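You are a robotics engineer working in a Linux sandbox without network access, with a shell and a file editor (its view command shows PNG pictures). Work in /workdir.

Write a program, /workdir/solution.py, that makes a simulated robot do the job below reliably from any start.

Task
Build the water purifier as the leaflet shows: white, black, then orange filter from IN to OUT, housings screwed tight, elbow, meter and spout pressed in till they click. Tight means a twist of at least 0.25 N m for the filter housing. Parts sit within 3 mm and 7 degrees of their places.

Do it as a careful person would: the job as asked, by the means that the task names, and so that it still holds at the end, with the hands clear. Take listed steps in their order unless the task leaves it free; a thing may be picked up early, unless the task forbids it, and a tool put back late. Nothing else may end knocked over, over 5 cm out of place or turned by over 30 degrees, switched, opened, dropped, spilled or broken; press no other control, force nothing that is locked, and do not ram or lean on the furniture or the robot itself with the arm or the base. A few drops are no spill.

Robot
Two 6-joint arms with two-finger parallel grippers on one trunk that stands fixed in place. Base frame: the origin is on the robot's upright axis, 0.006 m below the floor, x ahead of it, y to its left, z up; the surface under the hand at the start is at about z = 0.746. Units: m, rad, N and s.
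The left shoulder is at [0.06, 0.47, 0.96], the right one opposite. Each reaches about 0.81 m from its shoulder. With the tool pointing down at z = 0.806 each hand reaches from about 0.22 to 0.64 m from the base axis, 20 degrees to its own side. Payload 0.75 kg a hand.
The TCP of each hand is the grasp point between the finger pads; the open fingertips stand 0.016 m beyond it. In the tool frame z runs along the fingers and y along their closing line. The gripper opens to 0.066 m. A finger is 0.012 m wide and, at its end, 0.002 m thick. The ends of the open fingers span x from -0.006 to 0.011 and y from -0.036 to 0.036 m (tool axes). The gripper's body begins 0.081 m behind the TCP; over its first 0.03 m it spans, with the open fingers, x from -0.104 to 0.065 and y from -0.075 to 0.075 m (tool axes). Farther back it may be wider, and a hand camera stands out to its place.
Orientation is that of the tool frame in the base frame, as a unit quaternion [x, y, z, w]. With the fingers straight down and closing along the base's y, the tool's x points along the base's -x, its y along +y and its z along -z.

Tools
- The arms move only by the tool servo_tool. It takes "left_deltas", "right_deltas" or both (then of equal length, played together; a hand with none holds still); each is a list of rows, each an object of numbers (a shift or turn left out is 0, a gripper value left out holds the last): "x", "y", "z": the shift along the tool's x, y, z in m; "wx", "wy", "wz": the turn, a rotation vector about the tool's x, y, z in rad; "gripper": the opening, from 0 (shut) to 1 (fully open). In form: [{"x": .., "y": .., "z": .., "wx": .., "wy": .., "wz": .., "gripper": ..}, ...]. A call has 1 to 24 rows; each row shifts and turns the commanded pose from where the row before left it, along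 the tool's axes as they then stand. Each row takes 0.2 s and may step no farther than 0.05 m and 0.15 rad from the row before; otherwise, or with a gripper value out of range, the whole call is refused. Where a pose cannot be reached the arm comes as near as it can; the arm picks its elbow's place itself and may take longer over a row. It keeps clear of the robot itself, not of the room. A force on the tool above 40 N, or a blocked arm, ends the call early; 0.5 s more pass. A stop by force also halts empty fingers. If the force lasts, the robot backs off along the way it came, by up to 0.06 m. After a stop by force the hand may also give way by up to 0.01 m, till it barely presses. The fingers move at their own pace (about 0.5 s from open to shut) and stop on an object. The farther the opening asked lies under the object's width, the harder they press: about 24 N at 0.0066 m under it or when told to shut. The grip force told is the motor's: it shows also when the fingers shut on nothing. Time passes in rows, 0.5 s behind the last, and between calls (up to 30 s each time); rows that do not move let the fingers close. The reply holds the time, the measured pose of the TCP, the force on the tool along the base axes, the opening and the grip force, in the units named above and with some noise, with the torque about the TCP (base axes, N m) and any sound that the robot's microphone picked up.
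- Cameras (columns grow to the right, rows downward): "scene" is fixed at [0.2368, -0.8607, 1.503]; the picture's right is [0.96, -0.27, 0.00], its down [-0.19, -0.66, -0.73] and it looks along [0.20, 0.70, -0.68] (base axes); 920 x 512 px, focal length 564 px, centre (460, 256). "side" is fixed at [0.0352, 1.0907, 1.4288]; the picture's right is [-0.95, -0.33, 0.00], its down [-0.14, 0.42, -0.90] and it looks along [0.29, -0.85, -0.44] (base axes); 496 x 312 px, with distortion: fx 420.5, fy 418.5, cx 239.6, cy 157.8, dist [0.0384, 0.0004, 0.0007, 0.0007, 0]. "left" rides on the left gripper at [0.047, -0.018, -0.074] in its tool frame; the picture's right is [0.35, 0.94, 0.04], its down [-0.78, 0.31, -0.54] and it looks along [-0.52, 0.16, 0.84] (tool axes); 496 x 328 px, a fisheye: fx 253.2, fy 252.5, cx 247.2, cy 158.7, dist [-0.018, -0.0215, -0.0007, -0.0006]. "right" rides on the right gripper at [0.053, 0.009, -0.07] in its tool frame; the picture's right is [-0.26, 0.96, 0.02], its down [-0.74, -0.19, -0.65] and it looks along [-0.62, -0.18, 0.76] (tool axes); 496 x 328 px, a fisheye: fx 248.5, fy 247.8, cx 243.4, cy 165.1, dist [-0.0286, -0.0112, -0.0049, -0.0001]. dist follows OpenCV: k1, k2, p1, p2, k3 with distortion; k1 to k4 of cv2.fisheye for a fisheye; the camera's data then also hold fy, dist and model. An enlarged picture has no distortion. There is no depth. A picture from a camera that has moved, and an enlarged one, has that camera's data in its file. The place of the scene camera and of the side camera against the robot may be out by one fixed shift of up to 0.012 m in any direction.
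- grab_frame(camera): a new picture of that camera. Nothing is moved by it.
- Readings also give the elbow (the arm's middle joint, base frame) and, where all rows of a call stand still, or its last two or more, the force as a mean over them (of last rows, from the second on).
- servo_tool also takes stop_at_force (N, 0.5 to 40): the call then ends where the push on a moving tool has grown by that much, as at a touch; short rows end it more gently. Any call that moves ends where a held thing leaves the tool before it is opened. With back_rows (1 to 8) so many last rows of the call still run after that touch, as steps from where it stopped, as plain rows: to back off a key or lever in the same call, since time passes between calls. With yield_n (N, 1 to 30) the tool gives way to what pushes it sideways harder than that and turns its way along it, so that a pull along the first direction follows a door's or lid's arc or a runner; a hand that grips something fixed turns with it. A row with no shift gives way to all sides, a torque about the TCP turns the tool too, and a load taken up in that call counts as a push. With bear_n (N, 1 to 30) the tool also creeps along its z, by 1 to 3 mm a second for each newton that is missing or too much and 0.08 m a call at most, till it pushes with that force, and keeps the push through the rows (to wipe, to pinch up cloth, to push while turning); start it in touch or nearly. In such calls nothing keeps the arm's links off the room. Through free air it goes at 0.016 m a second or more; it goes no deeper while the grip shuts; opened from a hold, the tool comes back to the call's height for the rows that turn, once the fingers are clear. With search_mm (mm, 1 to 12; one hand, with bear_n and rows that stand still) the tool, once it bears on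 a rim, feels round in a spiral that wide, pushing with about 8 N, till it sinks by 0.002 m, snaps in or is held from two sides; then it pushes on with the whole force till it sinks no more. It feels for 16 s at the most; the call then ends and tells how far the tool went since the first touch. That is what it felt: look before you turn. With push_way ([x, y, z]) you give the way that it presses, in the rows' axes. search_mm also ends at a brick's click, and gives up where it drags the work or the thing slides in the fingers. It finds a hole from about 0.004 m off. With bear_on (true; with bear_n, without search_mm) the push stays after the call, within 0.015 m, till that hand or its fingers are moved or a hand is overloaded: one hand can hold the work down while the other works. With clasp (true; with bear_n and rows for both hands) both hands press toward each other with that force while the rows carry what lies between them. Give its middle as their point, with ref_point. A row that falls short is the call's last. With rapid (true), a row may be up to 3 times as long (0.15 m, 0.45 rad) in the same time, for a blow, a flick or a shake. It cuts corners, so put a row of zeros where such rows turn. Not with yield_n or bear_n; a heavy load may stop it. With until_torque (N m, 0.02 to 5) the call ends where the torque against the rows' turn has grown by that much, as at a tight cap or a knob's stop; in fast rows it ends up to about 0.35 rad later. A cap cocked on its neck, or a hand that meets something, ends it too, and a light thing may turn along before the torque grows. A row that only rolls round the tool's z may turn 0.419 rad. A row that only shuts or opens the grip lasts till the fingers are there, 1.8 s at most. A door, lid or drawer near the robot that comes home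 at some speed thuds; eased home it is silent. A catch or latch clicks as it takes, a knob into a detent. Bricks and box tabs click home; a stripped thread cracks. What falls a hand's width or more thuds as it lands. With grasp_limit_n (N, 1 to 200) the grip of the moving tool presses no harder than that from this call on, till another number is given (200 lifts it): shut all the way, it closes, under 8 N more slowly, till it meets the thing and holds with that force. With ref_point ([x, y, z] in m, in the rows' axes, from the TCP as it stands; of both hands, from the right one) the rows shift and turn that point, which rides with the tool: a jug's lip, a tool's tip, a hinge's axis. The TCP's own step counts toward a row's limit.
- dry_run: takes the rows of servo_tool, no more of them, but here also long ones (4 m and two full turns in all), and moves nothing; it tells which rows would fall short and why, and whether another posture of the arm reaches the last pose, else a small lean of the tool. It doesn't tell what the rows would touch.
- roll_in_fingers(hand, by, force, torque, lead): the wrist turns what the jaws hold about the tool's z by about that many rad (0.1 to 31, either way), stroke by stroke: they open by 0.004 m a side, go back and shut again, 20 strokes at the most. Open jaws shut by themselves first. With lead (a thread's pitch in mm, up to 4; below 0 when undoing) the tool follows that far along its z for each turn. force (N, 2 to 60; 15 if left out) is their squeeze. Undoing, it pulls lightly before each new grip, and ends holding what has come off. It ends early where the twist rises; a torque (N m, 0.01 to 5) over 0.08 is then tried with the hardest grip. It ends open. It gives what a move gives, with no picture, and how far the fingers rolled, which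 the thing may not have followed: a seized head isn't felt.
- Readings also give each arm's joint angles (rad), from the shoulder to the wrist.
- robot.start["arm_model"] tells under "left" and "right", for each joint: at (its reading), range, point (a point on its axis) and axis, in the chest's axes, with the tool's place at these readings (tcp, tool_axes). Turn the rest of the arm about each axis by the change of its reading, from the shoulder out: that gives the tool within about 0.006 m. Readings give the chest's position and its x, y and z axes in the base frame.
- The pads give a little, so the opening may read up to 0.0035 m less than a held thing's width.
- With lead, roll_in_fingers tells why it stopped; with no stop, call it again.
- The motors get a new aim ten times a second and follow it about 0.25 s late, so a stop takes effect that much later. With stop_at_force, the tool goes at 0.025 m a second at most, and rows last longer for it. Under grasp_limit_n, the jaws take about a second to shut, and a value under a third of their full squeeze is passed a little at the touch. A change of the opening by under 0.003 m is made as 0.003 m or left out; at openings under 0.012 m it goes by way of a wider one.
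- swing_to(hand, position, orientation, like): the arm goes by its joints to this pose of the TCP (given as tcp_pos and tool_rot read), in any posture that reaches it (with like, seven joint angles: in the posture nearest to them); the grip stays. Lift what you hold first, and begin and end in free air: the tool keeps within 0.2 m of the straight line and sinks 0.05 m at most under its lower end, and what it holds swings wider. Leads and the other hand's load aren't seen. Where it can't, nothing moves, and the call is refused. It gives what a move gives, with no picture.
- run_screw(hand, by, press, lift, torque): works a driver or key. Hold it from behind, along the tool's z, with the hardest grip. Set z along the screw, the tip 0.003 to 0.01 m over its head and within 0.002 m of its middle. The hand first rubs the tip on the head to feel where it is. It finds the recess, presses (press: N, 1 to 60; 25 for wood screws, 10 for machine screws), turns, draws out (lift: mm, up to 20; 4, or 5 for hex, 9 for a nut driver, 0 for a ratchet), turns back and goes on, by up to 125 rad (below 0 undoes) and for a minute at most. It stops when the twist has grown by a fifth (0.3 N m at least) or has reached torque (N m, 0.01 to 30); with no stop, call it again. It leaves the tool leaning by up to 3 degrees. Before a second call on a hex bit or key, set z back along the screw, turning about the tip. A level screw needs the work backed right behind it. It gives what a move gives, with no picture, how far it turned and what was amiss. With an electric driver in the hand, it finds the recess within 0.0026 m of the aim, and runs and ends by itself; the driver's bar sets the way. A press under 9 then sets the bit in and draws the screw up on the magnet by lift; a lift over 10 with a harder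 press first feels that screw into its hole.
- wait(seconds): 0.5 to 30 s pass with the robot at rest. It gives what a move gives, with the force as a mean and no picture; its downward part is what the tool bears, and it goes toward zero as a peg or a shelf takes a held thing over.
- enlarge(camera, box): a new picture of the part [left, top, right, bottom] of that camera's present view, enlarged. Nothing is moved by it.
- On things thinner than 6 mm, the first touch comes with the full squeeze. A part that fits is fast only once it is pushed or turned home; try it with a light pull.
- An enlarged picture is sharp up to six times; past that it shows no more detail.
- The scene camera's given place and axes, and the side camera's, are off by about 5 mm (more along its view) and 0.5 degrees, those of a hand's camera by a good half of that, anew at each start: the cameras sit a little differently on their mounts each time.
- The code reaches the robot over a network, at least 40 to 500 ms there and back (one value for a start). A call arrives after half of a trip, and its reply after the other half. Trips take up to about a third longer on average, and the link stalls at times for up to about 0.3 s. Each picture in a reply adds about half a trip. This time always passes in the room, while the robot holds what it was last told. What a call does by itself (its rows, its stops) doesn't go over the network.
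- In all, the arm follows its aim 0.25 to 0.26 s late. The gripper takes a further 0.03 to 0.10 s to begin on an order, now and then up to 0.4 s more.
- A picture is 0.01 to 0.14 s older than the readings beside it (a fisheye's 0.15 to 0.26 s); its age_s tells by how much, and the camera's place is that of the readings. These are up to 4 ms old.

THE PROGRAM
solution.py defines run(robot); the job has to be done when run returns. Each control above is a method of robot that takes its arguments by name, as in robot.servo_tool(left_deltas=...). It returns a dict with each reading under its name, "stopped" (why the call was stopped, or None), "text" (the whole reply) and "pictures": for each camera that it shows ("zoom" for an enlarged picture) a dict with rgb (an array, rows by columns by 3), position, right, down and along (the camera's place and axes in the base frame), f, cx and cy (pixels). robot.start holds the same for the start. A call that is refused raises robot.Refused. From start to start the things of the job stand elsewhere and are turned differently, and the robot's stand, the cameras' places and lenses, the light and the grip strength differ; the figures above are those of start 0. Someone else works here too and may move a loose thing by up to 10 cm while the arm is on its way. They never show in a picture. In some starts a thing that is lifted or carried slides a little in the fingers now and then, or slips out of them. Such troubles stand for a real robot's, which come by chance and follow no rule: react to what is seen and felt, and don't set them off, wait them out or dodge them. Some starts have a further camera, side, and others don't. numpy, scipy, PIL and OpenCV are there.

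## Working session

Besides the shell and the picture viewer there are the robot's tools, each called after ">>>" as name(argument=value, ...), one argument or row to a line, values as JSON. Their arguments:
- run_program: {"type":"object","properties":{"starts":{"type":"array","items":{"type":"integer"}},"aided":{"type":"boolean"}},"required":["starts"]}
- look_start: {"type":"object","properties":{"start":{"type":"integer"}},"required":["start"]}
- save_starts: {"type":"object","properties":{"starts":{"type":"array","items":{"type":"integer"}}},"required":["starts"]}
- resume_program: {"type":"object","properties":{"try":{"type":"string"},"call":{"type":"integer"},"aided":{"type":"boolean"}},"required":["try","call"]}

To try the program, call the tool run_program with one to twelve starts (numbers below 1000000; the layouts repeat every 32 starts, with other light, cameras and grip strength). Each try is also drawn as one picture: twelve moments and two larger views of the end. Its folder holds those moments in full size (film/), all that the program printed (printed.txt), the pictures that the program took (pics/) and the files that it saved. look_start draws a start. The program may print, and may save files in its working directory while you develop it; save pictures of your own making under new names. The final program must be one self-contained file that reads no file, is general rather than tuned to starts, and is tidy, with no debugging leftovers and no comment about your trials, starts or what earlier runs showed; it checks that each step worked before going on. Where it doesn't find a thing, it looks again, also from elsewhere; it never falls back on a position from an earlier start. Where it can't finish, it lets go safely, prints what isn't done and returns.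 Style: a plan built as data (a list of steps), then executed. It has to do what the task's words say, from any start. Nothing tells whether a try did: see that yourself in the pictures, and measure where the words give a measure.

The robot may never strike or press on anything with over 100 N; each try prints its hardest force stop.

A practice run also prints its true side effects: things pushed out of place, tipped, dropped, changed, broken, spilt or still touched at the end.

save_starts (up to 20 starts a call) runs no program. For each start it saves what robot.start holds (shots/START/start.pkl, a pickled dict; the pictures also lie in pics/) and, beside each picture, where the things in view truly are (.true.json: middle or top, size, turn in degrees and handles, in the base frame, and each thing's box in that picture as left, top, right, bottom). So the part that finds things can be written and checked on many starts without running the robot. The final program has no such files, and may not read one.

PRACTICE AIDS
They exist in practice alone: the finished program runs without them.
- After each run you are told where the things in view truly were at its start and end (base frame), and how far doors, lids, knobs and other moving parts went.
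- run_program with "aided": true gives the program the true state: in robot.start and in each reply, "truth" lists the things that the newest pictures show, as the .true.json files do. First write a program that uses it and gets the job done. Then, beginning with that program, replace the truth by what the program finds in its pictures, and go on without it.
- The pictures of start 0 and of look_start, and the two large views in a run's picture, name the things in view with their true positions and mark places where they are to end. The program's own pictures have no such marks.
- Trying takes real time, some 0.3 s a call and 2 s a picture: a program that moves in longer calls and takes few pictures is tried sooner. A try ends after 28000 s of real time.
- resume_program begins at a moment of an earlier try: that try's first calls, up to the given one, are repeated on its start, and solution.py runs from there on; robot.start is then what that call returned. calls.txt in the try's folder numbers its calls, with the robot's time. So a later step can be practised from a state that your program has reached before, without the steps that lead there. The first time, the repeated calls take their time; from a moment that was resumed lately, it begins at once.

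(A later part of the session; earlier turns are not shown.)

```bash
cd /workdir; cat src/d_view.py
```

```text
# ---------------------------------------------------------------------------------------------------- pictures

CONTRASTS = np.array([[0.33, 0.34, 0.33], [1, -1, 0], [0.5, 0.5, -1]], np.float32).T
Sight = namedtuple("Sight", "points pixels normals weights colours spots spot_colours share")
Fit = namedtuple("Fit", "pose information pull edge_share colour_share seen_share extent")


def likeness(rgb, colour):
    """How well, from 0 to 1, the pixels match the colour, which is a row of the colour table."""
    logs = np.log(np.maximum(rgb, 0) + 12)
    bright = np.log(np.maximum(rgb @ CONTRASTS[:, 0], 0) + 12)
    off = (((logs[..., 0] - logs[..., 1] - colour[..., 0]) / colour[..., 2]) ** 2
           + ((logs[..., 2] - logs[..., 1] - colour[..., 1]) / colour[..., 3]) ** 2
           + (np.maximum(np.maximum(colour[..., 4] - bright, bright - colour[..., 5]), 0) / 0.25) ** 2)
    return 1 / (1 + off * off)


def sample(image, pixels, border=cv2.BORDER_CONSTANT, method=cv2.INTER_LINEAR):
    return cv2.remap(image, np.clip(pixels, -9, 9999).astype(np.float32), None, method, borderMode=border)


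def balanced(normals, weights):
    """Weights that sum to one and let no single direction of edges outweigh the others."""
    some = slice(None, None, 1 + len(weights) // 100)
    alike = np.square(np.square(np.square(normals @ normals[some].T))) @ weights[some] / weights[some].sum()
    weights = weights / (alike + 0.05)
    return weights / weights.sum()


def main_colours(sight):
    counts = np.bincount(sight.spot_colours, minlength=1)
    return np.flatnonzero(counts > 0.2 * counts.sum())


def picture_pose(picture):
    u, _, vt = np.linalg.svd(np.c_[picture["right"], picture["down"], picture["along"]])
    return pose(picture["position"], u @ vt)


class View:
    """A picture without distortion. Its poses and points are in the frame of its camera."""

    def __init__(self, picture, camera):
        self.camera = camera
        self.image = cv2.GaussianBlur(picture["rgb"].astype(np.float32), (0, 0), 0.7)
        self.size = np.array(self.image.shape[1::-1])
        self.focal = float(picture["f"])
        self.centre = np.array([picture["cx"], picture["cy"]]) - 0.5
        self.layers = {}

    def project(self, points):
        return points[..., :2] * (self.focal / np.maximum(points[..., 2:], MM)) + self.centre

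    def shows(self, points, border=4):
        pixels = self.project(points)
        return (points[..., 2] > 0.02) & (pixels > border).all(-1) & (pixels < self.size - 1 - border).all(-1)

    def layer(self, name, shrink):
        """The picture, its edge directions or its likeness to a colour, made smaller by that factor."""
        if (name, shrink) == ("image", 1):
            return self.image
        if (name, shrink) not in self.layers:
            while sum(layer.nbytes for layer in self.layers.values()) > 5e7:
                del self.layers[next(iter(self.layers))]
            if name == "image":
                layer = cv2.resize(self.image, None, fx=1 / shrink, fy=1 / shrink, interpolation=cv2.INTER_AREA)
            elif name == "edges":
                a = b = 0
                for contrast in CONTRASTS.T[::-1]:
                    mixed = self.layer("image", shrink) @ contrast
                    dx, dy = (cv2.Sobel(mixed, -1, *order, scale=0.25) for order in ((1, 0), (0, 1)))
                    a, b = a + dx * dx - dy * dy, b + 2 * dx * dy
                scale = 1 / (cv2.magnitude(a, b) + (0.09 * (mixed + 40)) ** 2)
                layer = cv2.GaussianBlur(cv2.merge([a * scale, b * scale]), (0, 0), 0.8)
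            else:
                layer = np.vstack([likeness(strip, COLOUR_TABLE[name])
                                   for strip in np.array_split(self.layer("image", shrink), 8)])
            self.layers[name, shrink] = layer
        return self.layers[name, shrink]

    def sight(self, shape, place, screens=()):
        """What shows of the shape at that place, behind the screens, which are pairs of a shape and its place."""
        eye = inverse(place)[:3, 3]
        local = np.vstack([shape.outline(eye), shape.spots[:, :3]])
        points, count = apply(place, local), len(shape.edges)
        facing = ~shape.hides(local, eye)
        facing[count:] &= (shape.spot_normals * unit(eye - local[count:])).sum(1) > 0.2
        seen = facing & self.shows(points)
        for screen, screen_place in screens:
            back = inverse(screen_place)
            seen[seen] = ~screen.hides(apply(back, points[seen]), back[:3, 3], MM)
        spots, points = points[count:][seen[count:]], points[:count]
        pixels = self.project(points)
        strides = self.project(points + shape.edges[:, 3:6] @ place[:3, :3].T * shape.edges[:, 7:8]) - pixels
        lengths = np.linalg.norm(strides, axis=1)
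        normals, keep = unit(strides)[:, ::-1] * (-1, 1), seen[:count]
        return Sight(points[keep], pixels[keep], normals[keep], np.minimum(lengths[keep] / 4, 1),
                     shape.edges[keep, 8].astype(int), spots, shape.spots[seen[count:], 3].astype(int),
                     keep.sum() / max(facing[:count].sum(), 1))

    def _read(self, name, shrink, points, shifts):
        x, y, z = (np.add.outer(a, b, dtype=np.float32) for a, b in zip(shifts.T, points.T))
        scale, centre = self.focal / shrink / np.maximum(z, MM), ((self.centre + 0.5) / shrink - 0.5).tolist()
        return cv2.remap(self.layer(name, shrink), (x * scale + centre[0]).astype(np.float32, copy=False),
                         (y * scale + centre[1]).astype(np.float32, copy=False), cv2.INTER_LINEAR)

    def colour_scores(self, sight, shifts, shrink=1):
        """How well the colours of the sight match the picture after each of the shifts."""
        shares = []
        for colour in main_colours(sight):
            spots = sight.spots[sight.spot_colours == colour]
            shares.append(self._read(colour, shrink, spots[::1 + len(spots) // 12], shifts).mean(1))
        return (np.mean(shares, axis=0) + np.min(shares, axis=0)) / 2 if shares else np.full(len(shifts), 0.7)

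    def search(self, sight, shifts, step, least_colour=0.0):
        """How well the sight matches the picture after each of the shifts, which lie a step apart."""
        scores = np.zeros(len(shifts))
        if len(sight.points) < 10:
            return scores
        shrink = 2.0 ** (max(0, round(2 * np.log2(step * self.focal / sight.points[:, 2].mean() / 1.5))) / 2)
        colours = self.colour_scores(sight, shifts, shrink)
        likely = np.flatnonzero(colours >= least_colour)
        if len(likely):
            some = slice(None, None, 1 + len(sight.points) // 120)
            (x, y), weights = sight.normals[some].T, balanced(sight.normals[some], sight.weights[some])
            edges = self._read("edges", shrink, sight.points[some], shifts[likely])
            match = np.maximum(edges[..., 0] * (x * x - y * y) + edges[..., 1] * (2 * x * y), -0.1)
            scores[likely] = match @ weights * (0.3 + 0.7 * colours[likely])
        return scores

    def match(self, sight, spread):
        """For each edge point, how far along its normal the best edge of the picture lies, and how clear that is."""
        steps = np.arange(-np.ceil(2 * spread) - 3, np.ceil(2 * spread) + 3.1, 0.5)
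        lines = sight.pixels[:, None] + sight.normals[:, None] * steps[:, None]
        along = (sight.normals[:, ::-1] * (1, -1))[:, None]
        profiles = sum(sample(self.image, lines + k * along, cv2.BORDER_REPLICATE, cv2.INTER_CUBIC)
                       for k in (-1, 0, 1)) / 3
        slope = np.linalg.norm((profiles[:, 4:] - profiles[:, :-4]) @ CONTRASTS, axis=2)
        before, here, after = slope[:, :-2], slope[:, 1:-1], slope[:, 2:]
        contrast = here / (profiles[:, 3:-3] @ CONTRASTS[:, 0] + 40)
        alike = likeness(profiles, COLOUR_TABLE[sight.colours][:, None])
        bounding = 0.35 + 0.4 * np.abs(alike[:, 6:] - alike[:, :-6]) + 0.25 * np.maximum(alike[:, 6:], alike[:, :-6])
        clear = ((here >= before) & (here > after) & (contrast > 0.03)) * contrast / (contrast + 0.1) * bounding
        best = (np.arange(len(clear)), (clear * np.exp(-0.5 * (steps[3:-3] / spread) ** 2)).argmax(1))
        bend = np.minimum(before[best] - 2 * here[best] + after[best], -1e-6)
        return steps[3:-3][best[1]] + np.clip(0.25 * (before[best] - after[best]) / bend, -0.5, 0.5), clear[best]

    def slopes(self, sight, pivot):
        """How each edge point moves along its normal with a twist about the pivot."""
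        points = sight.points
        rates = np.c_[sight.normals, -(sight.normals * points[:, :2]).sum(1) / points[:, 2]]
        rates *= self.focal / points[:, 2:]
        return np.c_[rates, cross(points - pivot, rates)]

    def fit(self, shape, place, expected, doubt, screens=(), reach=2 * MM):
        """Draws the shape from the place onto the edges within reach; the expected place and its doubt restrain it."""
        restraint = np.linalg.inv(doubt + np.diag(np.square([0.3 * MM] * 3 + [0.3 * DEG] * 3)))
        sight = self.sight(shape, place, screens)
        if len(sight.points) < 12:
            return None
        scale = self.focal / np.median(sight.points[:, 2])
        noise = np.hypot(0.4, 0.15 * MM * scale)
        for spread in np.geomspace(np.clip(reach * scale, 2.5, 12), 1.0 + noise / 2, 5):
            offsets, clear = self.match(sight, spread)
            slopes, twist, gone = self.slopes(sight, place[:3, 3]), np.zeros(6), twist_between(expected, place)
            for _ in range(3):
                weights = clear * sight.weights / (1 + ((offsets - slopes @ twist) / (0.6 * spread)) ** 2) ** 1.5
                weights *= 30 / max(weights.sum(), 8) / noise ** 2
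                information = slopes.T @ (slopes * weights[:, None])
                twist = np.linalg.solve(information + restraint, slopes.T @ (weights * offsets) - restraint @ gone)
            offsets = offsets - slopes @ twist
            share = balanced(sight.normals, sight.weights) @ ((clear > 0.1) & (np.abs(offsets) < 0.6 + noise))
            place = nudged(place, twist)
            sight = self.sight(shape, place, screens)
            if len(sight.points) < 12:
                return None
        spots = sample(self.image, self.project(sight.spots)[None])[0] if len(sight.spots) else np.zeros((0, 3))
        alike = likeness(spots, COLOUR_TABLE[sight.spot_colours])
        colours = [alike[sight.spot_colours == colour].mean() for colour in main_colours(sight)]
        return Fit(place, information, slopes.T @ (weights * offsets), share, min(colours, default=0.7), sight.share,
                   2 * norm(sight.pixels.std(0)) / scale)

    def find(self, shape, expected, doubt, screens=()):
        """The best fit of the shape within the doubt of the expected place, if any."""
        sight = self.sight(shape, expected, screens)
        if len(sight.points) < 12:
            return None
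        middle = sight.points.mean(0)
        scale = self.focal / middle[2]
        extent = norm(sight.pixels.std(0)) / scale
        slopes = self.slopes(sight, middle) / scale
        moves = slopes.T @ slopes / len(slopes)
        bends = moves[3:, 3:] - moves[3:, :2] @ np.linalg.solve(moves[:2, :2] + 1e-4 * np.eye(2), moves[:2, 3:])
        root = np.linalg.cholesky(doubt[3:, 3:] + 1e-10 * np.eye(3))
        strengths, ways = np.linalg.eigh(root.T @ bends @ root)
        blur, widest = np.sqrt(np.maximum(strengths[1:], 0)) * 2
        blur = max(blur, 2 / scale, widest / 5)
        swing = doubt[:, 3:] @ np.linalg.solve(root.T, ways[:, 2])
        turns = int(1.3 * widest / blur)
        narrow = doubt - np.outer(swing, swing) * (1 - 1 / (1 + 2 * turns) ** 2)
        arm = lever(middle - expected[:3, 3])[:3]
        shifts, odds, step = shift_grid(arm @ narrow @ arm.T, middle, extent, max(1.5 / scale, 0.4 * MM, blur / 2))
        guesses, scores = [], []
        for sigmas in np.arange(-turns, turns + 1) * 2 * blur / max(widest, 1e-9):
            place = nudged(expected, swing * sigmas)
            found = self.search(self.sight(shape, place, screens) if sigmas else sight, shifts, step)
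            found *= 1 - 0.02 * (odds + sigmas ** 2)
            for i in peaks(shifts, found, 3 * step + blur, 2, 0):
                guesses.append(shifted(place, shifts[i]))
                scores.append(found[i])
        fits = [self.fit(shape, guesses[i], expected, doubt, screens, step + blur)
                for i in np.argsort(scores)[::-1][:3] if scores[i] > 0.8 * max(scores)]
        return max(filter(None, fits), key=quality, default=None)

    def find_any(self, shape, expected, doubt, screens, twins):
        """The best fit of the shape at the expected place or at a twin of that, and the offset of its place."""
        best = self.find(shape, expected, doubt, screens), pose()
        for twin in twins:
            arm = lever(expected[:3, :3] @ twin[:3, 3])
            fit = self.find(shape, expected @ twin, arm @ doubt @ arm.T, screens)
            if fit and not (best[0] and quality(best[0]) > quality(fit) - 0.02):
                best = fit, twin
        return best


def shift_grid(covariance, middle, extent, finest):
    """Shifts that fill the doubt of a thing's place in the camera, their squared sigmas, and their step."""
    squash = np.diag([1, 1, extent / norm(middle)]) @ turn_onto(Z, unit(middle)).T
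    variances, ways = np.linalg.eigh(squash @ covariance @ squash.T)
    widths = 3 * np.sqrt(np.maximum(variances, 1e-12))
    step = max(finest, np.sqrt(widths[1] * widths[2]) / 20, np.prod(widths) ** (1 / 3) / 7)
    lines = [np.arange(-count, count + 1) * step for count in np.round(widths / step).astype(int)]
    cells = np.stack(np.meshgrid(*lines), -1).reshape(-1, 3)
    odds = np.sum((3 * cells / (widths + step)) ** 2, axis=1)
    return cells[odds <= 9] @ ways.T @ np.linalg.inv(squash).T, odds[odds <= 9], step


def quality(fit):
    return fit.edge_share * (0.5 + 0.5 * fit.colour_share)


def peaks(places, scores, apart, count, least):
    """The indices of the best scores whose places lie apart."""
    scores, best = np.array(scores, float), []
    while len(best) < count and len(scores) and scores.max() >= least:
        best.append(scores.argmax())
        scores[np.linalg.norm(places - places[best[-1]], axis=1) < apart] = -np.inf
    return best
```

```bash
cd /workdir; cat src/h_reach.py
```

```text
# ---------------------------------------------------------------------------------------------- grasps and relays

# The hand's frame in the part's frame, the part's width between the fingers, and how much the hold is disliked.
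Hold = namedtuple("Hold", "frame width cost")
# One carry: the part, the arm, its hold, where the part is let go, and whether that is its goal.
Leg = namedtuple("Leg", "thing arm hold stop last")


class Stop(namedtuple("Stop", "base local entries push", defaults=((0.0,), 0))):
    """A part's pose on a frame where it is taken or let go, the heights over that at which it enters or meets
    something, and the hardest push that it gets there."""

    @property
    def pose(self):
        return self.base.pose @ self.local

    def offset(self, thing):
        return thing.pose[:3, 3] - self.pose[:3, 3]

    def holds(self, thing):
        """Whether the part has entered what takes it here."""
        offset = self.offset(thing)
        return self.entries[-1] > 0 and norm(offset[:2]) < 5 * MM and offset[2] < self.entries[-1] - 2.5 * MM


AZIMUTHS = frames(np.zeros(3), spin(2, np.arange(0, 360, 10) * DEG))
BACKING = 0.06
HOVER = 0.018
LEG_COST = 2.0
# The ports in which a fitting may stand loosely for a new hold, and how deep it then stands.
RELAY_PORTS = {"elbow": ("IN",), "spout": ("OUT", "METER")}
LOOSE_DEPTH = 0.014
PORT_INSERTS = {"IN": "strainer", "OUT": "restrictor"}


def opening_for(width):
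    return min(width + 14 * MM, 3 * width, FULL_OPENING)


def way_back(name, hand):
    """The shift by which open fingers leave a part: upward, as far as that keeps it between them; but from the spout,
    whose arch may be in that way, they draw straight back."""
    if name == "spout":
        return -0.11 * hand[..., :3, 2]
    closing = hand[..., :3, 1]
    return BACKING * unit(Z - closing * closing[..., 2:] - 0.01 * hand[..., :3, 2])


def hand_on(grip, closing, approach):
    """The hand's frame on a part that it holds at the grip."""
    rotation, tip = np.c_[cross(closing, approach), closing, approach], FINGER[0, 2]
    origin = grip.point - rotation @ (3.45 - 0.08 * grip.bite, 0, tip - grip.bite)
    if grip.floor is not None and approach[2] < -0.45:
        pad = origin + np.array([(x, 0, tip - back) for back in range(12)
                                 for x in np.linspace(-1.55 - 0.365 * back, 8.45 + 0.2 * back, 11)]) @ rotation.T
        rise = max(grip.floor - pad[:, 2].min(), 0) * Z
        touching = pad[np.abs((pad + rise - grip.point)[:, 2]) < 1.5]
        origin = origin + rise + (grip.point - touching.mean(0)) * (1, 1, 0)
    return pose(origin * MM, rotation)


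@functools.cache
def holds_of(name):
    """The ways to hold a part; those of a round one stand for every turn about its axis."""
    kind, holds = KINDS[name], []

    def gap(hand, balls):
        return (kind.shape.distance(apply(hand, balls[:, :3])) - balls[:, 3]).min()

    for grip in kind.grips:
        ways = [Y] if kind.round else [turn(angle * DEG * Z) @ X for angle in range(0, 180, 15)]
        wide, shut = np.vstack([finger_balls(opening_for(grip.width * MM)), BODY * MM]), finger_balls(grip.width * MM)
        for closing, tilt, flip in itertools.product(ways if grip.closing is None else [grip.closing],
                                                     np.arange(0 if kind.round else -170, 181, 10) * DEG, (1, -1)):
            frame = hand_on(grip, flip * closing, turn(closing * tilt) @ -Z)
            if gap(frame, wide) > 2.5 * MM and gap(frame, shut) > -1.5 * MM:
                holds.append(Hold(frame, grip.width * MM, grip.cost + 0.25 * min(tilt ** 2, 1.2)))
    return holds


def posture_costs(arm, name, hands, rise):
    """The strain of taking or leaving a part with the hand at each of these frames."""
    backs, lifts = hands.copy(), hands.copy()
    backs[..., :3, 3] += way_back(name, hands)
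    lifts[..., 2, 3] += rise
    q = arm.posture(np.stack([hands, backs, lifts]))
    slanted = np.abs(hands[..., 2, 1])
    mishaps = sum((step_size(hands, shunned) < 3) * (np.linalg.norm((hands - shunned)[..., 3], axis=-1) < 0.015)
                  for shunned in arm.shunned)
    return np.where((np.ptp(q, axis=0).max(-1) < 1.3) & (hands[..., 2, 2] < 0.05) & (slanted < 0.75),
                    strain(q).max(0) + strain(q[0]) + 2 * slanted ** 2 + 0.7 * mishaps, np.inf)


def room_costs(cell, arm, thing, place, hands, width, foreseen):
    """How tight it is for the open hand to come to each of these frames: by the part itself, and by all else."""
    backs = way_back(thing.name, hands)
    shares = np.linspace(0, 1, 12 if thing.name == "spout" else 4) ** 1.3
    ways = np.repeat(hands[:, None], len(shares), axis=1)
    ways[..., :3, 3] += backs[:, None] * shares[:, None]
    middles, radii = arm.balls(arm.posture(ways), opening_for(width))
    own = gaps_to(thing.shape, place, middles, radii).min((1, 2)) / (opening_for(width) - width) * 2
    gaps = np.min([clearances(cell, middles, radii, [thing])]
                  + [gaps_to(*obstacle, middles, radii) for obstacle in foreseen], axis=0)
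    tips, body = gaps[..., radii == 0].min((1, 2)), gaps[..., radii > 0].min((1, 2))
    costs = 0.6 * ramp(-tips, -4 * MM, 0) ** 2 + 3 * ramp(-tips, 0.5 * MM, 2.5 * MM) + 1.5 * ramp(-body, -0.02, 0) ** 2
    return (np.where(own > 0.3, 3 * ramp(-own, -0.8, 0) ** 2, np.inf),
            np.where((tips > -2.5 * MM) & (body > 2 * MM), costs, np.inf))


def overhung(cell, thing):
    """Whether a loose part would be knocked from below as this one is lifted."""
    points = apply(thing.pose, thing.shape.skin) + np.linspace(0.015, 0.075, 7)[:, None, None] * Z
    return any(gaps_to(other.shape, other.pose, points, np.zeros(1)).min() < -2 * MM
               for other in cell.loose if other is not thing)


def free_spots(cell, thing, rest, apart, count):
    """Spots on the table, in its frame, with room for the part in that resting pose."""
    low, high, sides = cell.ground.min_bound, cell.ground.max_bound, cell.ground.equations
    spots = np.stack(np.meshgrid(*(np.arange(a, b, 0.02) for a, b in zip(low, high)), [0]), -1).reshape(-1, 3)
    spots = spots[(spots[:, :2] @ sides[:, :2].T + sides[:, 2]).max(1) < -0.01]
    radius = np.linalg.norm(apply(rest, thing.shape.skin)[:, :2], axis=1).max()
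    columns = apply(cell.table.pose, spots[:, None] + np.array([0.004, 0.02, 0.06])[:, None] * Z)
    room = np.min([gaps_to(other.shape, other.pose, columns, np.array(radius)).min(1)
                   for other in cell.known if other is not thing], axis=0)
    room = np.minimum(room, 0.035) - 0.01 * np.linalg.norm(spots - (0.4, 0, 0), axis=1)
    return list(spots[peaks(spots, room, apart, count, 0.008)])


def table_stops(cell, thing):
    """Where the part may be put down on the table, in each way that it can stand or lie."""
    stops = []
    for down in thing.kind.relays:
        rest = resting(thing.shape, down)
        if thing.kind.round and abs(down[2]) == 1:
            stops += [Stop(cell.table, shifted(rest, spot)) for spot in free_spots(cell, thing, rest, 0.05, 60)]
        else:
            stops += [Stop(cell.table, pose(spot) @ spun @ rest)
                      for spot in free_spots(cell, thing, rest, 0.09, 24) for spun in AZIMUTHS[::3]]
    return stops


def port_stops(cell, thing, later=False):
    """Where a fitting may stand loosely: in its ports, if they are free and have their inserts, now or later."""
    ports = [port for port in RELAY_PORTS.get(thing.name, ())
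             if later or all(insert.fitted for insert in cell.named(PORT_INSERTS.get(port)))]
    feet = [np.array(PORTS[port]) * MM - LOOSE_DEPTH * Z for port in ports]
    others = [inverse(cell.manifold.pose) @ other.pose for other in cell.known if other.name in FITTINGS and other is not thing]
    return [Stop(cell.manifold, pose(foot) @ spun, (LOOSE_DEPTH,)) for foot in feet for spun in AZIMUTHS[::3]
            if all(norm(other[:3, 3] - foot) > 0.01 for other in others)]


def ledge_stops(cell, thing):
    """Where a round part may stand for a moment on the manifold."""
    spots = [apply(cell.manifold.local, np.array([-0.064, y, 0])) for y in (-0.07, -0.045, -0.02)]
    return [Stop(cell.table, pose(spot)) for spot in spots if thing.kind.round
            and all(norm(other.local[:2, 3] - spot[:2]) > 0.09 for other in cell.loose if other is not thing)]


class Carries:
    """The cheapest chain of carries that takes a part to the first of the stops, by way of the others if need be.

    The room for the hand is checked only where a chain needs it. Foreseen obstacles are pairs of a shape and its
    pose; with early, the part goes to a relay now, before they are there."""

    def __init__(self, cell, thing, stops, foreseen=(), early=False):
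        self.cell, self.thing, self.foreseen, self.early = cell, thing, foreseen, early
        self.stops = [Stop(thing.parent, thing.local, (thing.depth,))] + stops
        bearer = cell.arm_with(thing)
        holds = holds_of(thing.name) + ([Hold(inverse(thing.local), bearer.opening + MM, 2)] if bearer else [])
        self.options = [(arm, hold) for arm in cell.arms.values() for hold in holds]
        self.azimuths = AZIMUTHS if thing.kind.round else AZIMUTHS[:1]
        self.costs = np.full((len(self.stops), len(self.options), len(self.azimuths)), np.inf, np.float32)
        self.checked = np.zeros(self.costs.shape[:2], bool)
        turned = self.azimuths @ np.array([hold.frame for hold in holds])[:, None]
        dislikes = np.array([hold.cost for hold in holds])[:, None] + np.zeros(turned.shape[:2])
        for i, stop in enumerate(self.stops):
            hands = stop.pose @ turned
            lows = hands[..., 2, 3] + (hands[..., 2, :3] @ (BODY[:, :3] * MM).T - BODY[:, 3] * MM).min(-1)
            for costs, arm in zip(np.split(self.costs[i], 2), cell.arms.values()):
                wrists = hands[..., :3, 3] - HAND_LENGTH * hands[..., :3, 2] - SHOULDERS[arm.side]
                fine = (lows > cell.table.pose[2, 3]) & ((wrists ** 2).sum(-1) < 0.61 ** 2) & (hands[..., 2, 2] < 0.05)
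                costs[fine] = (posture_costs(arm, thing.name, hands[fine], stop.entries[0] + HOVER)
                               + (dislikes[fine] + LEG_COST) / 2)
        self.held = (1 + HANDS.index(bearer.side)) * len(holds) - 1 if bearer else None
        if bearer:
            self.costs[0], self.checked[0] = np.inf, True
            self.costs[0, self.held, 0] = 0
        elif overhung(cell, thing):
            self.costs[0] = np.inf
        self.least = self.costs.min(2)

    def check(self, i, k):
        (arm, hold), place, fine = self.options[k], self.stops[i].pose, np.isfinite(self.costs[i, k])
        own, others = room_costs(self.cell, arm, self.thing, place, place @ self.azimuths[fine] @ hold.frame, hold.width,
                                 () if self.early and i == 0 else self.foreseen)
        self.costs[i, k, fine] += others if k == self.held else others + own
        self.least[i, k], self.checked[i, k] = self.costs[i, k].min(), True

    def chain(self):
        """The cost of the cheapest chain, and its carries, each as (from, option, to)."""
        totals, trail = np.where(np.arange(len(self.stops)) == 0, 0, np.inf), {}
        for count in range(4):
            taken = totals[:, None] + self.least
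            taken[0 if count else 1:2] = np.inf
            left = taken.min(0) + self.least
            if self.early and not count:
                left[1] = np.inf
            for i in np.flatnonzero(left.min(1) < totals):
                k = left[i].argmin()
                totals[i], trail[i] = left[i, k], (taken[:, k].argmin(), k, i)
        carries = [trail[1]] if 1 in trail else []
        while carries and carries[0][0] != 0:
            carries.insert(0, trail[carries[0][0]])
        return totals[1], carries

    def best(self):
        """The cost of the cheapest chain that has room, and its first leg."""
        for _ in range(600):
            cost, carries = self.chain()
            if not carries:
                break
            unchecked = {(i, k) for start, k, end in carries for i in (start, end) if not self.checked[i, k]}
            for i, k in unchecked:
                self.check(i, k)
            if not unchecked:
                start, k, end = carries[0]
                (arm, hold), stop = self.options[k], self.stops[end]
                taken, left = (self.azimuths[self.costs[i, k].argmin()] for i in (start, end))
                return cost, Leg(self.thing, arm, hold._replace(frame=taken @ hold.frame),
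                                 stop._replace(local=stop.local @ left @ inverse(taken)), end == 1)
        return np.inf, None


def cheapest(choices):
    return min((carries.best() for carries in choices), key=lambda plan: plan[0], default=(np.inf, None))


def next_leg(cell, things, goal, foreseen=()):
    """The cost of bringing the handiest of the parts to the goal, and the first leg of that."""
    cost, leg = cheapest(Carries(cell, thing, [goal], foreseen) for thing in things)
    if cost < 2 * LEG_COST + 0.3:
        return cost, leg
    relays = [table_stops(cell, thing) + ledge_stops(cell, thing) + port_stops(cell, thing, bool(foreseen))
              for thing in things]
    return cheapest(Carries(cell, thing, [goal] + stops, foreseen) for thing, stops in zip(things, relays))


def early_leg(cell, thing, goal, foreseen):
    """The cost of bringing the part to the goal if it is first set aside on the table, and that first leg."""
    return Carries(cell, thing, [goal] + table_stops(cell, thing), foreseen, early=True).best()


def better_early(cell, thing, goal, foreseen):
    """Whether the foreseen obstacles would make the part much harder to fetch than it is now."""
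    if all(norm((place[:3, 3] - thing.middle)[:2]) > 0.25 for _, place in foreseen):
        return False
    with cell.without([other for other in cell.loose if other is not thing]):
        late = next_leg(cell, [thing], goal, foreseen)[0]
        return late > 2 * LEG_COST + 1 and early_leg(cell, thing, goal, foreseen)[0] + 1 < late


def clearing_leg(cell, thing, point):
    """The leg, if any, that takes a part out of the way of the point: to a free port, or else to the table."""
    stops = [stop for stop in table_stops(cell, thing) if norm((stop.pose[:3, 3] - point)[:2]) > 0.2]
    stops.sort(key=lambda stop: step_size(stop.pose, thing.pose) + stop.pose[0, 3] / 0.03)
    for some in (port_stops(cell, thing), stops[:12], stops[12:80]):
        leg = cheapest(Carries(cell, thing, [stop]) for stop in some)[1]
        if leg:
            return leg._replace(last=False)
    return None


def resting_leg(cell, thing):
    """The leg, if any, that puts a held part down on the nearest free spot, with the least turn that lets it rest."""
    down = -thing.pose[2, :3]
    spun = turn(yaw_of(down) * Z) if thing.kind.round else np.eye(3)
    for way in sorted((spun @ way for way in thing.kind.downs), key=lambda way: angle_between(way, down)):
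        rest = resting(thing.shape, way)
        rest = pose(rotation=thing.pose[:3, :3] @ turn_onto(unit(way), down) @ rest[:3, :3].T) @ rest
        for spot in sorted(free_spots(cell, thing, rest, 0.05, 60), key=lambda spot: norm((spot - thing.middle)[:2])):
            leg = Carries(cell, thing, [Stop(cell.table, shifted(rest, spot))]).best()[1]
            if leg:
                return leg._replace(last=False)
    return None


def longest_stroke(cell, thing):
    """The leg whose hold can turn an upright part farthest clockwise from where it takes it, and that angle."""
    carries, best, best_worth = Carries(cell, thing, []), None, 0
    for k in np.flatnonzero(np.isfinite(carries.costs[0]).sum(1) > 4):
        carries.check(0, k)
        (arm, hold), costs = carries.options[k], carries.costs[0, k] - LEG_COST / 2
        q = arm.posture(thing.pose @ AZIMUTHS @ hold.frame)
        smooth = np.abs(q - np.roll(q, 1, axis=0)).max(1) < 0.5
        for first, count in itertools.product(range(len(AZIMUTHS)), range(4, 19)):
            passed = np.arange(first, first - count - 1, -1)
            worth = smooth[passed[:-1]].all() * (count - 2) / (1.5 + hold.cost + costs[passed].max())
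            if worth > best_worth:
                taken = hold._replace(frame=AZIMUTHS[first] @ hold.frame)
                best, best_worth = (Leg(thing, arm, taken, carries.stops[0], False), count * 10 * DEG), worth
    if not best:
        raise Trouble(f"no room to turn the {thing.name}")
    return best
```

```bash
cd /workdir; cat src/f_arm.py; cat tools/dev.py; cat tools/log.sh
```

```text
# -------------------------------------------------------------------------------------------------------- arms

FULL_OPENING = 66 * MM
SLACK = spreads(0.4, 0.15)
FRICTION = np.array([2, 12.5, 8, 2.5, 4, 2.5]) * 1e-3
STIFFNESS = np.array([200.0, 285, 270, 75, 56, 9])
JITTER = spreads(0.6, 0.16)
ROW_KEYS = ("x", "y", "z", "wx", "wy", "wz")
# Balls that cover the gripper's body: x, y, z and radius in the tool's frame, in mm.
BODY = np.array([(x, y, -97, 18) for x in (-19, 19) for y in (-30, 0, 30)]
                + [(x, y, -96, 17) for x in (-10, 10) for y in (-60, 60)]
                + [(0, 0, -130, 32), (0, 0, -165, 32), (0, 0, -200, 38), (-42, 0, -122, 18)]
                + [(x, y, z, 17) for x, z in ((-66, -108), (-88, -98), (-78, -126), (-97, -114)) for y in (-9, 9)])


def sag(side, q):
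    """By how much the motors' aims must lie off a posture to bear the arm's weight."""
    tool, axes, points = links(side, q)
    middle = tool[..., None, :3, 3] - 0.1 * tool[..., None, :3, 2]
    lags = (axes * cross(middle - points, Z)).sum(-1) * (0, 0.026, 0.024, 0.11, 0.06, 0)
    lags[..., 1] += 0.04 * (axes[..., 1, :] * cross(points[..., 2, :] - points[..., 1, :], Z)).sum(-1)
    return lags


def finger_balls(opening):
    """Balls that cover both fingers: mere points on the blades, larger ones behind."""
    balls = [(-9, 17, -60, 13), (9, 17, -60, 13)]
    for back in (0, 4, 9, 15, 22, 31, 40, 48, 56):
        near, far, thick = 8.45 + 0.2 * back, -1.55 - 0.365 * back, 1.4 + 0.45 * back
        balls += [(x, y, 16.3 - back, 0) for x, share in ((near, 1), ((near + far) / 2, 0.8), (far, 0.6))
                  for y in (0.1 * back, share * thick)]
    balls = np.array(balls) * MM + (0, opening / 2, 0, 0)
    return np.vstack([balls, balls * (1, -1, 1, 1)])


def arm_shape(side, q):
    """The bulk of an arm without its fingers, in the base frame."""
    shape, (tool, _, points) = Shape(), links(side, q)
    shape.rod(points[1] / MM - 200 * Z, points[1] / MM, 60)
    for a, b in zip(points[1:4], [*points[2:4], apply(tool, -0.1 * Z)]):
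        shape.rod(a / MM, b / MM, 36)
    for box in (((-30, 30), (-75, 75), (-112, -81)), ((-105, -30), (-24, 24), (-135, -88)),
                ((-20, 20), (-55, 55), (-81, -40)), ((20, 68), (-22, 22), (-95, -68))):
        shape.hull(apply(tool, np.array(list(itertools.product(*box))) * MM) / MM)
    return shape


@functools.cache
def stand_shape():
    """The robot's platform and the feet of its arms, in the base frame."""
    shape = Shape()
    shape.hull(list(itertools.product((-300, 190), (-620, 620), (700, 850))))
    for shoulder in SHOULDERS.values():
        shape.rod(shoulder / MM - 200 * Z, shoulder / MM + 40 * Z, 85)
    return shape


def step_size(a, b):
    """The size of the steps between frames, in rows at full pace."""
    cosine = ((a[..., :3, :3] * b[..., :3, :3]).sum((-1, -2)) - 1) / 2
    return np.maximum(np.linalg.norm(a[..., :3, 3] - b[..., :3, 3], axis=-1) / 0.048,
                      np.arccos(np.clip(cosine, -1, 1)) / 0.145)


class Drive:
    """Learns how far an arm's joints trail their aims, and aims so that they arrive."""

    def __init__(self, side, q):
        self.side = side
        self.command = tool_at(side, q + sag(side, q))
        self.bias, self.friction, self.way = np.zeros(6), FRICTION.copy(), np.zeros(6)
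        self.covariance = np.diag(np.square(np.r_[np.full(6, 3e-3), 0.25 * FRICTION, np.zeros(6)]))
        self.lose_command(q)

    def lose_command(self, q):
        """The commanded pose is known only roughly, as at the start or after a stop."""
        self.command, self.way = tool_at(self.side, q + sag(self.side, q)), np.zeros(6)
        self.doubt_command(spreads(6, 1))

    def doubt_command(self, doubt):
        to_origin = lever(-self.command[:3, 3])
        self.covariance[12:, 12:] += to_origin @ doubt @ to_origin.T

    def rows(self, q, path, push):
        """The rows that take the joints from q through the postures, with a downward push of the tool."""
        rows = []
        for before, goal in zip([q] + list(path), path):
            self.way = np.where(np.abs(goal - before) > 0.7e-3, np.sign(goal - before), self.way)
            aim = goal + sag(self.side, goal) + self.bias + self.friction * self.way
            target = tool_at(self.side, aim - joint_rates(self.side, goal)[2] * push / STIFFNESS)
            twist, count = twist_between(self.command, target), int(step_size(self.command, target)) + 1
            for _ in range(count):
                local = both(self.command[:3, :3].T) @ twist / count
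                rows.append(dict(zip(ROW_KEYS, local.round(6).tolist())))
                self.command = nudged(self.command, twist / count)
        return rows

    def learn(self, before, q):
        """Takes in where the joints came to rest after a move, unless something must have held the tool up."""
        travel = min(0.03 + np.abs(q - before).sum(), 1)
        self.covariance[:6, :6] += np.diag(np.square(1e-3 * np.array([1, 3, 2.5, 2, 2, 1.5]))) * travel
        rates = joint_rates(self.side, q)
        miss = twist_between(tool_at(self.side, q + sag(self.side, q) + self.bias + self.friction * self.way),
                             self.command)
        slopes = np.c_[rates, rates * self.way, -lever(self.command[:3, 3])]
        noise = JITTER + rates @ np.diag(np.square(self.friction * (1.12 - np.abs(self.way)))) @ rates.T
        spread = slopes @ self.covariance @ slopes.T + noise
        excess = np.abs(miss[:3]) - 4 * np.sqrt(np.diag(spread)[:3])
        if excess.max() > 0.01 or (miss[2] < 0 and excess[2] > 2.5 * MM):
            self.doubt_command(spreads(norm(miss[:3]) / MM, norm(miss[3:]) / DEG))
            return False
        gain = np.linalg.solve(spread, slopes @ self.covariance).T
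        step = gain @ miss
        self.covariance -= gain @ slopes @ self.covariance
        self.bias += step[:6]
        self.friction = np.clip(self.friction + step[6:12], 0.3 * FRICTION, 2.5 * FRICTION)
        self.command = nudged(self.command, step[12:], np.zeros(3))
        return True


class Arm:
    """One arm. Its postures are the true joint angles, as far as they are known. Its way out is the opening and the
    shift that free its fingers; it shuns the frames of the hand at which something went wrong."""

    def __init__(self, estimate, side, start):
        self.side, self.load, self.opening = side, None, FULL_OPENING
        self.way_out, self.shunned, self.tries_with_load = None, [], 0
        self.joints = Joints(estimate, side)
        self.wrist = Frame(estimate, self.joints, pose(), SLACK)
        self.hand = Frame(estimate, self.wrist, pose(), spreads(0.5, 0.2))
        tool = self.tool_in(start)
        self.joints.read = posture(side, tool)
        self.mount = inverse(tool) @ picture_pose(start["pictures"][side])
        self.camera = Frame(estimate, self.wrist, self.mount, spreads(3.5, 0.4))
        self.drive = Drive(side, self.joints.read)
        lens = self.mount[:3, 3] - 0.009 * self.mount[:3, 2]
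        self.body = np.vstack([BODY * MM, np.r_[lens, 0.016], np.r_[lens * (0.65, 1, 1.15), 0.012]])

    @property
    def q(self):
        return self.joints.angles

    def tool_in(self, reply):
        return pose(reply[f"{self.side}_tcp_pos"], Rotation.from_quat(reply[f"{self.side}_tool_rot"]).as_matrix())

    def read(self, tool):
        """Takes in a reading of the tool's pose; what was learnt of the arm's slack holds only nearby."""
        q = posture(self.side, tool)
        kept = np.exp(-np.abs(q - self.joints.read).sum() / 0.8)
        self.joints.read = q
        self.wrist.local = nudged(pose(), kept * twist_between(pose(), self.wrist.local))
        self.wrist.fade(kept)
        self.wrist.loosen((1 - kept ** 2) * SLACK)

    def posture(self, hand):
        return posture(self.side, hand @ inverse(self.wrist.local @ self.hand.local))

    def hand_at(self, q):
        return tool_at(self.side, q) @ self.wrist.local @ self.hand.local

    def balls(self, q, opening, load=None):
        """The middles of balls that cover the forearm, the gripper and points of a load, and their radii."""
        tool, _, points = links(self.side, q)
        local = np.vstack([finger_balls(opening), self.body] + ([] if load is None else [np.c_[load, 0 * load[:, 0]]]))
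        middles = local[:, :3] @ np.swapaxes(tool[..., :3, :3], -1, -2) + tool[..., None, :3, 3]
        shares = np.linspace(0.15, 1, 6)[:, None]
        forearm = points[..., None, 3, :] * (1 - shares) + points[..., None, 2, :] * shares
        return np.concatenate([middles, forearm], -2), np.r_[local[:, 3], np.full(len(shares), 0.036)]

    def screens(self, own_view):
        """The shapes with which the arm hides things, and their poses."""
        fingers = (fingers_shape(round(self.opening / MM)), self.hand.pose)
        return [fingers] if own_view else [fingers, (arm_shape(self.side, self.q), pose())]

# ---- development wrapper (not part of the final program)
import os, sys, time, pickle, types, traceback, resource, io, re
np.set_printoptions(precision=1, suppress=True, linewidth=220)
DEV = types.SimpleNamespace(log=open('log.txt', 'w', buffering=1), calls=0, t=0.0, pics=0, n=0, data=[], last=None, truth=None, words=None)
def dlog(*a): print('%4d %6.1f' % (DEV.calls, DEV.t), *a, file=DEV.log)
class Spy:
    def __init__(s, robot): s._r = robot; s.start = robot.start; s.Refused = robot.Refused
    def __getattr__(s, name):
        if name.startswith('_'): raise AttributeError(name)
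        f = getattr(s._r, name)
        def call(**k):
            DEV.calls += 1; r = f(**k); DEV.t = r.get('time', DEV.t); DEV.pics += name == 'enlarge'
            if 'time' in r: DEV.last = {a: b for a, b in r.items() if a not in ('pictures', 'truth')}
            if r.get('truth'): DEV.truth = r['truth']
            if r.get('stopped'): dlog('STOPPED', r['stopped'])
            if r.get('heard'): dlog('SOUND', r['heard'])
            return r
        return call
def overlay(v, shape, places, screens, text, size=360):
    ss = [v.sight(shape, p, screens) for p in places]; px = np.vstack([s.pixels for s in ss])
    if not len(px): return
    lo, hi = px.min(0), px.max(0); c = (lo + hi) / 2; r = (hi - lo).max() * .6 + 12; k = size / (2 * r); off = size / 2 - k * c
    im = cv2.warpAffine(v.image.clip(0, 255).astype(np.uint8), np.array([[k, 0, off[0]], [0, k, off[1]]]), (size, size), flags=cv2.INTER_CUBIC)
    for s, col in zip(ss, ((0, 255, 255), (255, 0, 255))):
        for x, y in np.round(s.pixels * k + off).astype(int):
            if 0 <= x < size - 1 and 0 <= y < size: im[y, x:x + 2] = col
    cv2.putText(im, text, (2, 12), 0, .42, (255, 255, 0), 1); os.makedirs('fit', exist_ok=True); DEV.n += 1
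    cv2.imwrite('fit/%04d_%03d.jpg' % (DEV.calls, DEV.n % 1000), im[..., ::-1], [cv2.IMWRITE_JPEG_QUALITY, 92])
def patch(cls, name):
    def deco(f):
        old = getattr(cls, name); setattr(cls, name, lambda *a, **k: f(old, *a, **k)); return f
    return deco
def mmdeg(t): return np.r_[t[:3] / MM, t[3:] / DEG]
@patch(View, 'find')
def _(old, v, shape, expected, doubt, screens=()):
    f = old(v, shape, expected, doubt, screens); DEV.fit = (f, shape, expected, screens); return f
@patch(View, 'find_any')
def _(old, v, shape, expected, doubt, screens, twins):
    f, twin = old(v, shape, expected, doubt, screens, twins); DEV.fit = (f, shape, expected @ twin, screens); DEV.twin = twin[:3, :3].trace() < 2; return f, twin
def _seen(cell, v, name, ok):
    cam = [n for n, c in cell.cameras.items() if c is v.camera][0]
    if DEV.fit is None: return
    f, shape, expected, screens = DEV.fit
    t = '%s %s %s%s' % (cam, name, ok, ' TWIN' * (name != 'fingers' and bool(DEV.twin))) + (' e%.2f c%.2f s%.2f' % (f.edge_share, f.colour_share, f.seen_share) if f else '')
    dlog('   see', t, mmdeg(twist_between(expected, f.pose)) if f else '')
    overlay(v, shape, [expected] + ([f.pose] if f else []), screens, '%d ' % DEV.calls + t)
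@patch(Cell, 'see')
def _(old, cell, v, thing):
    DEV.fit = None; ok = old(cell, v, thing); _seen(cell, v, thing.name, ok); return ok
@patch(Cell, 'see_fingers')
def _(old, cell, v, arm):
    DEV.fit = None; ok = old(cell, v, arm); _seen(cell, v, 'fingers', ok); return ok
@patch(Cell, 'search')
def _(old, cell, name, v, things, *a, **k):
    t = time.process_time(); old(cell, name, v, things, *a, **k)
    dlog('  search', name, things[0].name, '%d/%d' % (sum(bool(x.parent) for x in things), len(things)), '%.1fs' % (time.process_time() - t))
@patch(Mover, 'follow')
def _(old, w, arm, path, push=None, **k):
    q0 = arm.joints.read.copy(); off = arm.joints.offsets.copy(); r = old(w, arm, path, push, **k); s = arm.side
    dlog('  move', s, len(path), 'err', mmdeg(twist_between(tool_at(s, path[-1]), tool_at(s, arm.q))), 'F', np.array(r[s + '_contact_force']), 'T', r[s + '_wrist_torque'], 'op %.1f' % (arm.opening / MM), '' if push is None else 'push %s' % push)
    DEV.data.append(dict(call=DEV.calls, side=s, q0=q0, path=path - off, q=arm.joints.read.copy(), cmd=arm.drive.command.copy(), push=push, F=r[s + '_contact_force'], T=r[s + '_wrist_torque'], load=arm.load and arm.load.name))
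    return r
class _P(pickle.Pickler):
    def persistent_id(s, o):
        if isinstance(o, Spy): return 'robot'
        if isinstance(o, type) and globals().get(o.__name__) is o and o.__module__ == Cell.__module__: return o.__name__
class _U(pickle.Unpickler):
    def persistent_load(s, p): return s.robot if p == 'robot' else globals()[p]
def dump(worker, tag):
    lenses = worker.cell.lenses; worker.cell.lenses = {n: {**c, 'rgb': c['rgb'].shape} for n, c in lenses.items()}
    os.makedirs('state', exist_ok=True)
    with open('state/%s.pkl' % tag, 'wb') as f: _P(f).dump((worker, DEV.calls, DEV.last))
    worker.cell.lenses = lenses
def undump(path, robot=None):
    u = _U(open(path, 'rb')); u.robot = robot; worker, DEV.calls, DEV.last = u.load()
    worker.cell.lenses = {n: {**c, 'rgb': np.zeros(c['rgb'], np.uint8)} for n, c in worker.cell.lenses.items()}
    return worker
def finish():
    pickle.dump(DEV.data, open('moves.pkl', 'wb'))
    s = 'calls %d pics %d sim %.0fs cpu %.0fs mem %dMB' % (DEV.calls, DEV.pics, DEV.t, time.process_time(), resource.getrusage(0).ru_maxrss / 1024); dlog(s); print(s)
import fcntl, ctypes
@patch(Cell, 'survey')
def _(old, cell, name, v):
    if name in HANDS: return old(cell, name, v)
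    with open('/tmp/survey%d.lock' % (os.getpid() % 2), 'w') as f:
        fcntl.flock(f, fcntl.LOCK_EX); old(cell, name, v); v.layers.clear(); ctypes.CDLL('libc.so.6').malloc_trim(0)

def P(x,y,z,yaw=0): return pose(np.array([x,y,z])*MM,turn(yaw*DEG*Z))
def rel(c,t):
    p=inverse(c.manifold.pose)@t.pose; return np.r_[p[:3,3]/MM,np.arcsin(p[:2,2].clip(-1,1))/DEG,yaw_of(p[:3,0])/DEG]
def snap(w,tag,point,radius=.06,cams=None):
    os.makedirs('snap',exist_ok=True)
    for name in cams or w.cell.fixed_cameras:
        v=w.cell.photo(name,point,radius)
        if v: cv2.imwrite('snap/%04d_%s_%s.jpg'%(DEV.calls,tag,name),v.image.clip(0,255).astype(np.uint8)[...,::-1])
def tilt_of(h): return np.arccos(np.clip(-h[2,2],-1,1))/DEG
@patch(Trouble,'__init__')
def _(old,e,text): old(e,text); dlog('TROUBLE',text); DEV.troubles.append('%d:%s'%(DEV.calls,text.replace('the ','')[:60]))
DEV.troubles=[]
_next_leg=next_leg
def next_leg(cell,things,goal,*a):
    t=time.process_time(); cost,leg=_next_leg(cell,things,goal,*a)
    dlog('LEG',things[0].name,'%.1f'%cost,'%.1fs'%(time.process_time()-t),*([leg.arm.side,'held' if leg.arm.load else '','tilt %.0f>%.0f'%(tilt_of(leg.thing.pose@leg.hold.frame),tilt_of(leg.stop.pose@leg.hold.frame)),'w%.0f'%(leg.hold.width/MM),'from',leg.thing.middle/MM,'to',leg.stop.local[:3,3]/MM,'yaw %.0f'%(yaw_of(leg.stop.local[:3,0])/DEG),leg.last] if leg else []))
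    return cost,leg
@patch(Mover,'glide')
def _(old,w,arm,hand,push=None):
    r=old(w,arm,hand,push)
    if arm.load and norm((arm.load.pose-w.cell.manifold.pose)[:2,3])<.16: dlog('      at',rel(w.cell,arm.load))
    return r
@patch(Mover,'set_opening')
def _(old,w,arm,o):
    old(w,arm,o)
    if o==0: DEV.shut=arm.opening
@patch(Handler,'close_on')
def _(old,w,leg):
    d=mmdeg(twist_between(pose(),inverse(leg.thing.pose@leg.hold.frame)@leg.arm.hand.pose))
    try: old(w,leg)
    finally: dlog('CLOSED',leg.thing.name,'op %.1f of %.1f'%(DEV.shut/MM,leg.hold.width/MM),d)
@patch(Handler,'see_load')
def _(old,w,arm,*a):
    b=inverse(arm.load.local); r=old(w,arm,*a); dlog('  INHAND',arm.load.name,mmdeg(twist_between(b,inverse(arm.load.local)))); return r
@patch(Finder,'see_at')
def _(old,w,t,*a):
    r=old(w,t,*a); dlog('SEEN',t.name,r,rel(w.cell,t) if t.parent else None); return r
@patch(Builder,'swivel')
def _(old,w,leg,a,b,push=None,**k):
    r,got=old(w,leg,a,b,push,**k)
    if push is not None: dlog('TURN %.0f>%.0f got %.1f'%(a/DEG,b/DEG,got/DEG),leg.arm.side,'tilt %.0f'%tilt_of(leg.arm.hand.pose),'T',r[leg.arm.side+'_wrist_torque'])
    return r,got
@patch(Finder,'locate')
def _(old,w,t,*a):
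    r=old(w,t,*a); dlog('LOCATED',t.name,r,t.last_seen/MM if t.last_seen is not None else None,*([t.middle/MM,t.pose[:3,2]] if r else [])); return r
def run_steps(robot,steps,w=None,final=True,first=0):
    w=w or Builder(Spy(robot)); res='DONE'
    try:
        for i,step in enumerate(steps,first):
            dlog('STEP',i,step.words); m=attempt(w,step); dump(w,'s%d'%i)
            if i==3: dlog('MISSING',[t.name for t in w.cell.things if not t.parent])
            if m: res='FAILED %d %s'%(i,step.words); attempt(w,WITHDRAW); break
    except Exception: res='CRASH '+traceback.format_exc()[-500:]; dump(w,'crash')
    dlog(res); print(res,'|'.join(DEV.troubles)[:600])
    if final: snap(w,'end',apply(w.cell.manifold.pose,np.array([-.03,0,.05])),.19)
    finish(); return w
#!/bin/bash
# log.sh run lo hi [all]: log lines without moves and good manifold fits
if [ -n "$4" ]; then pat='XXXX'; else pat='  move|see .* manifold True'; fi
awk -v a=$2 -v b=$3 '$1>=a && $1<=b {$2=""; print}' /workdir/runs/$1/log.txt | sed 's/ move/  move/' | grep -Ev "$pat" | tr -s ' ' | cut -c1-150
```

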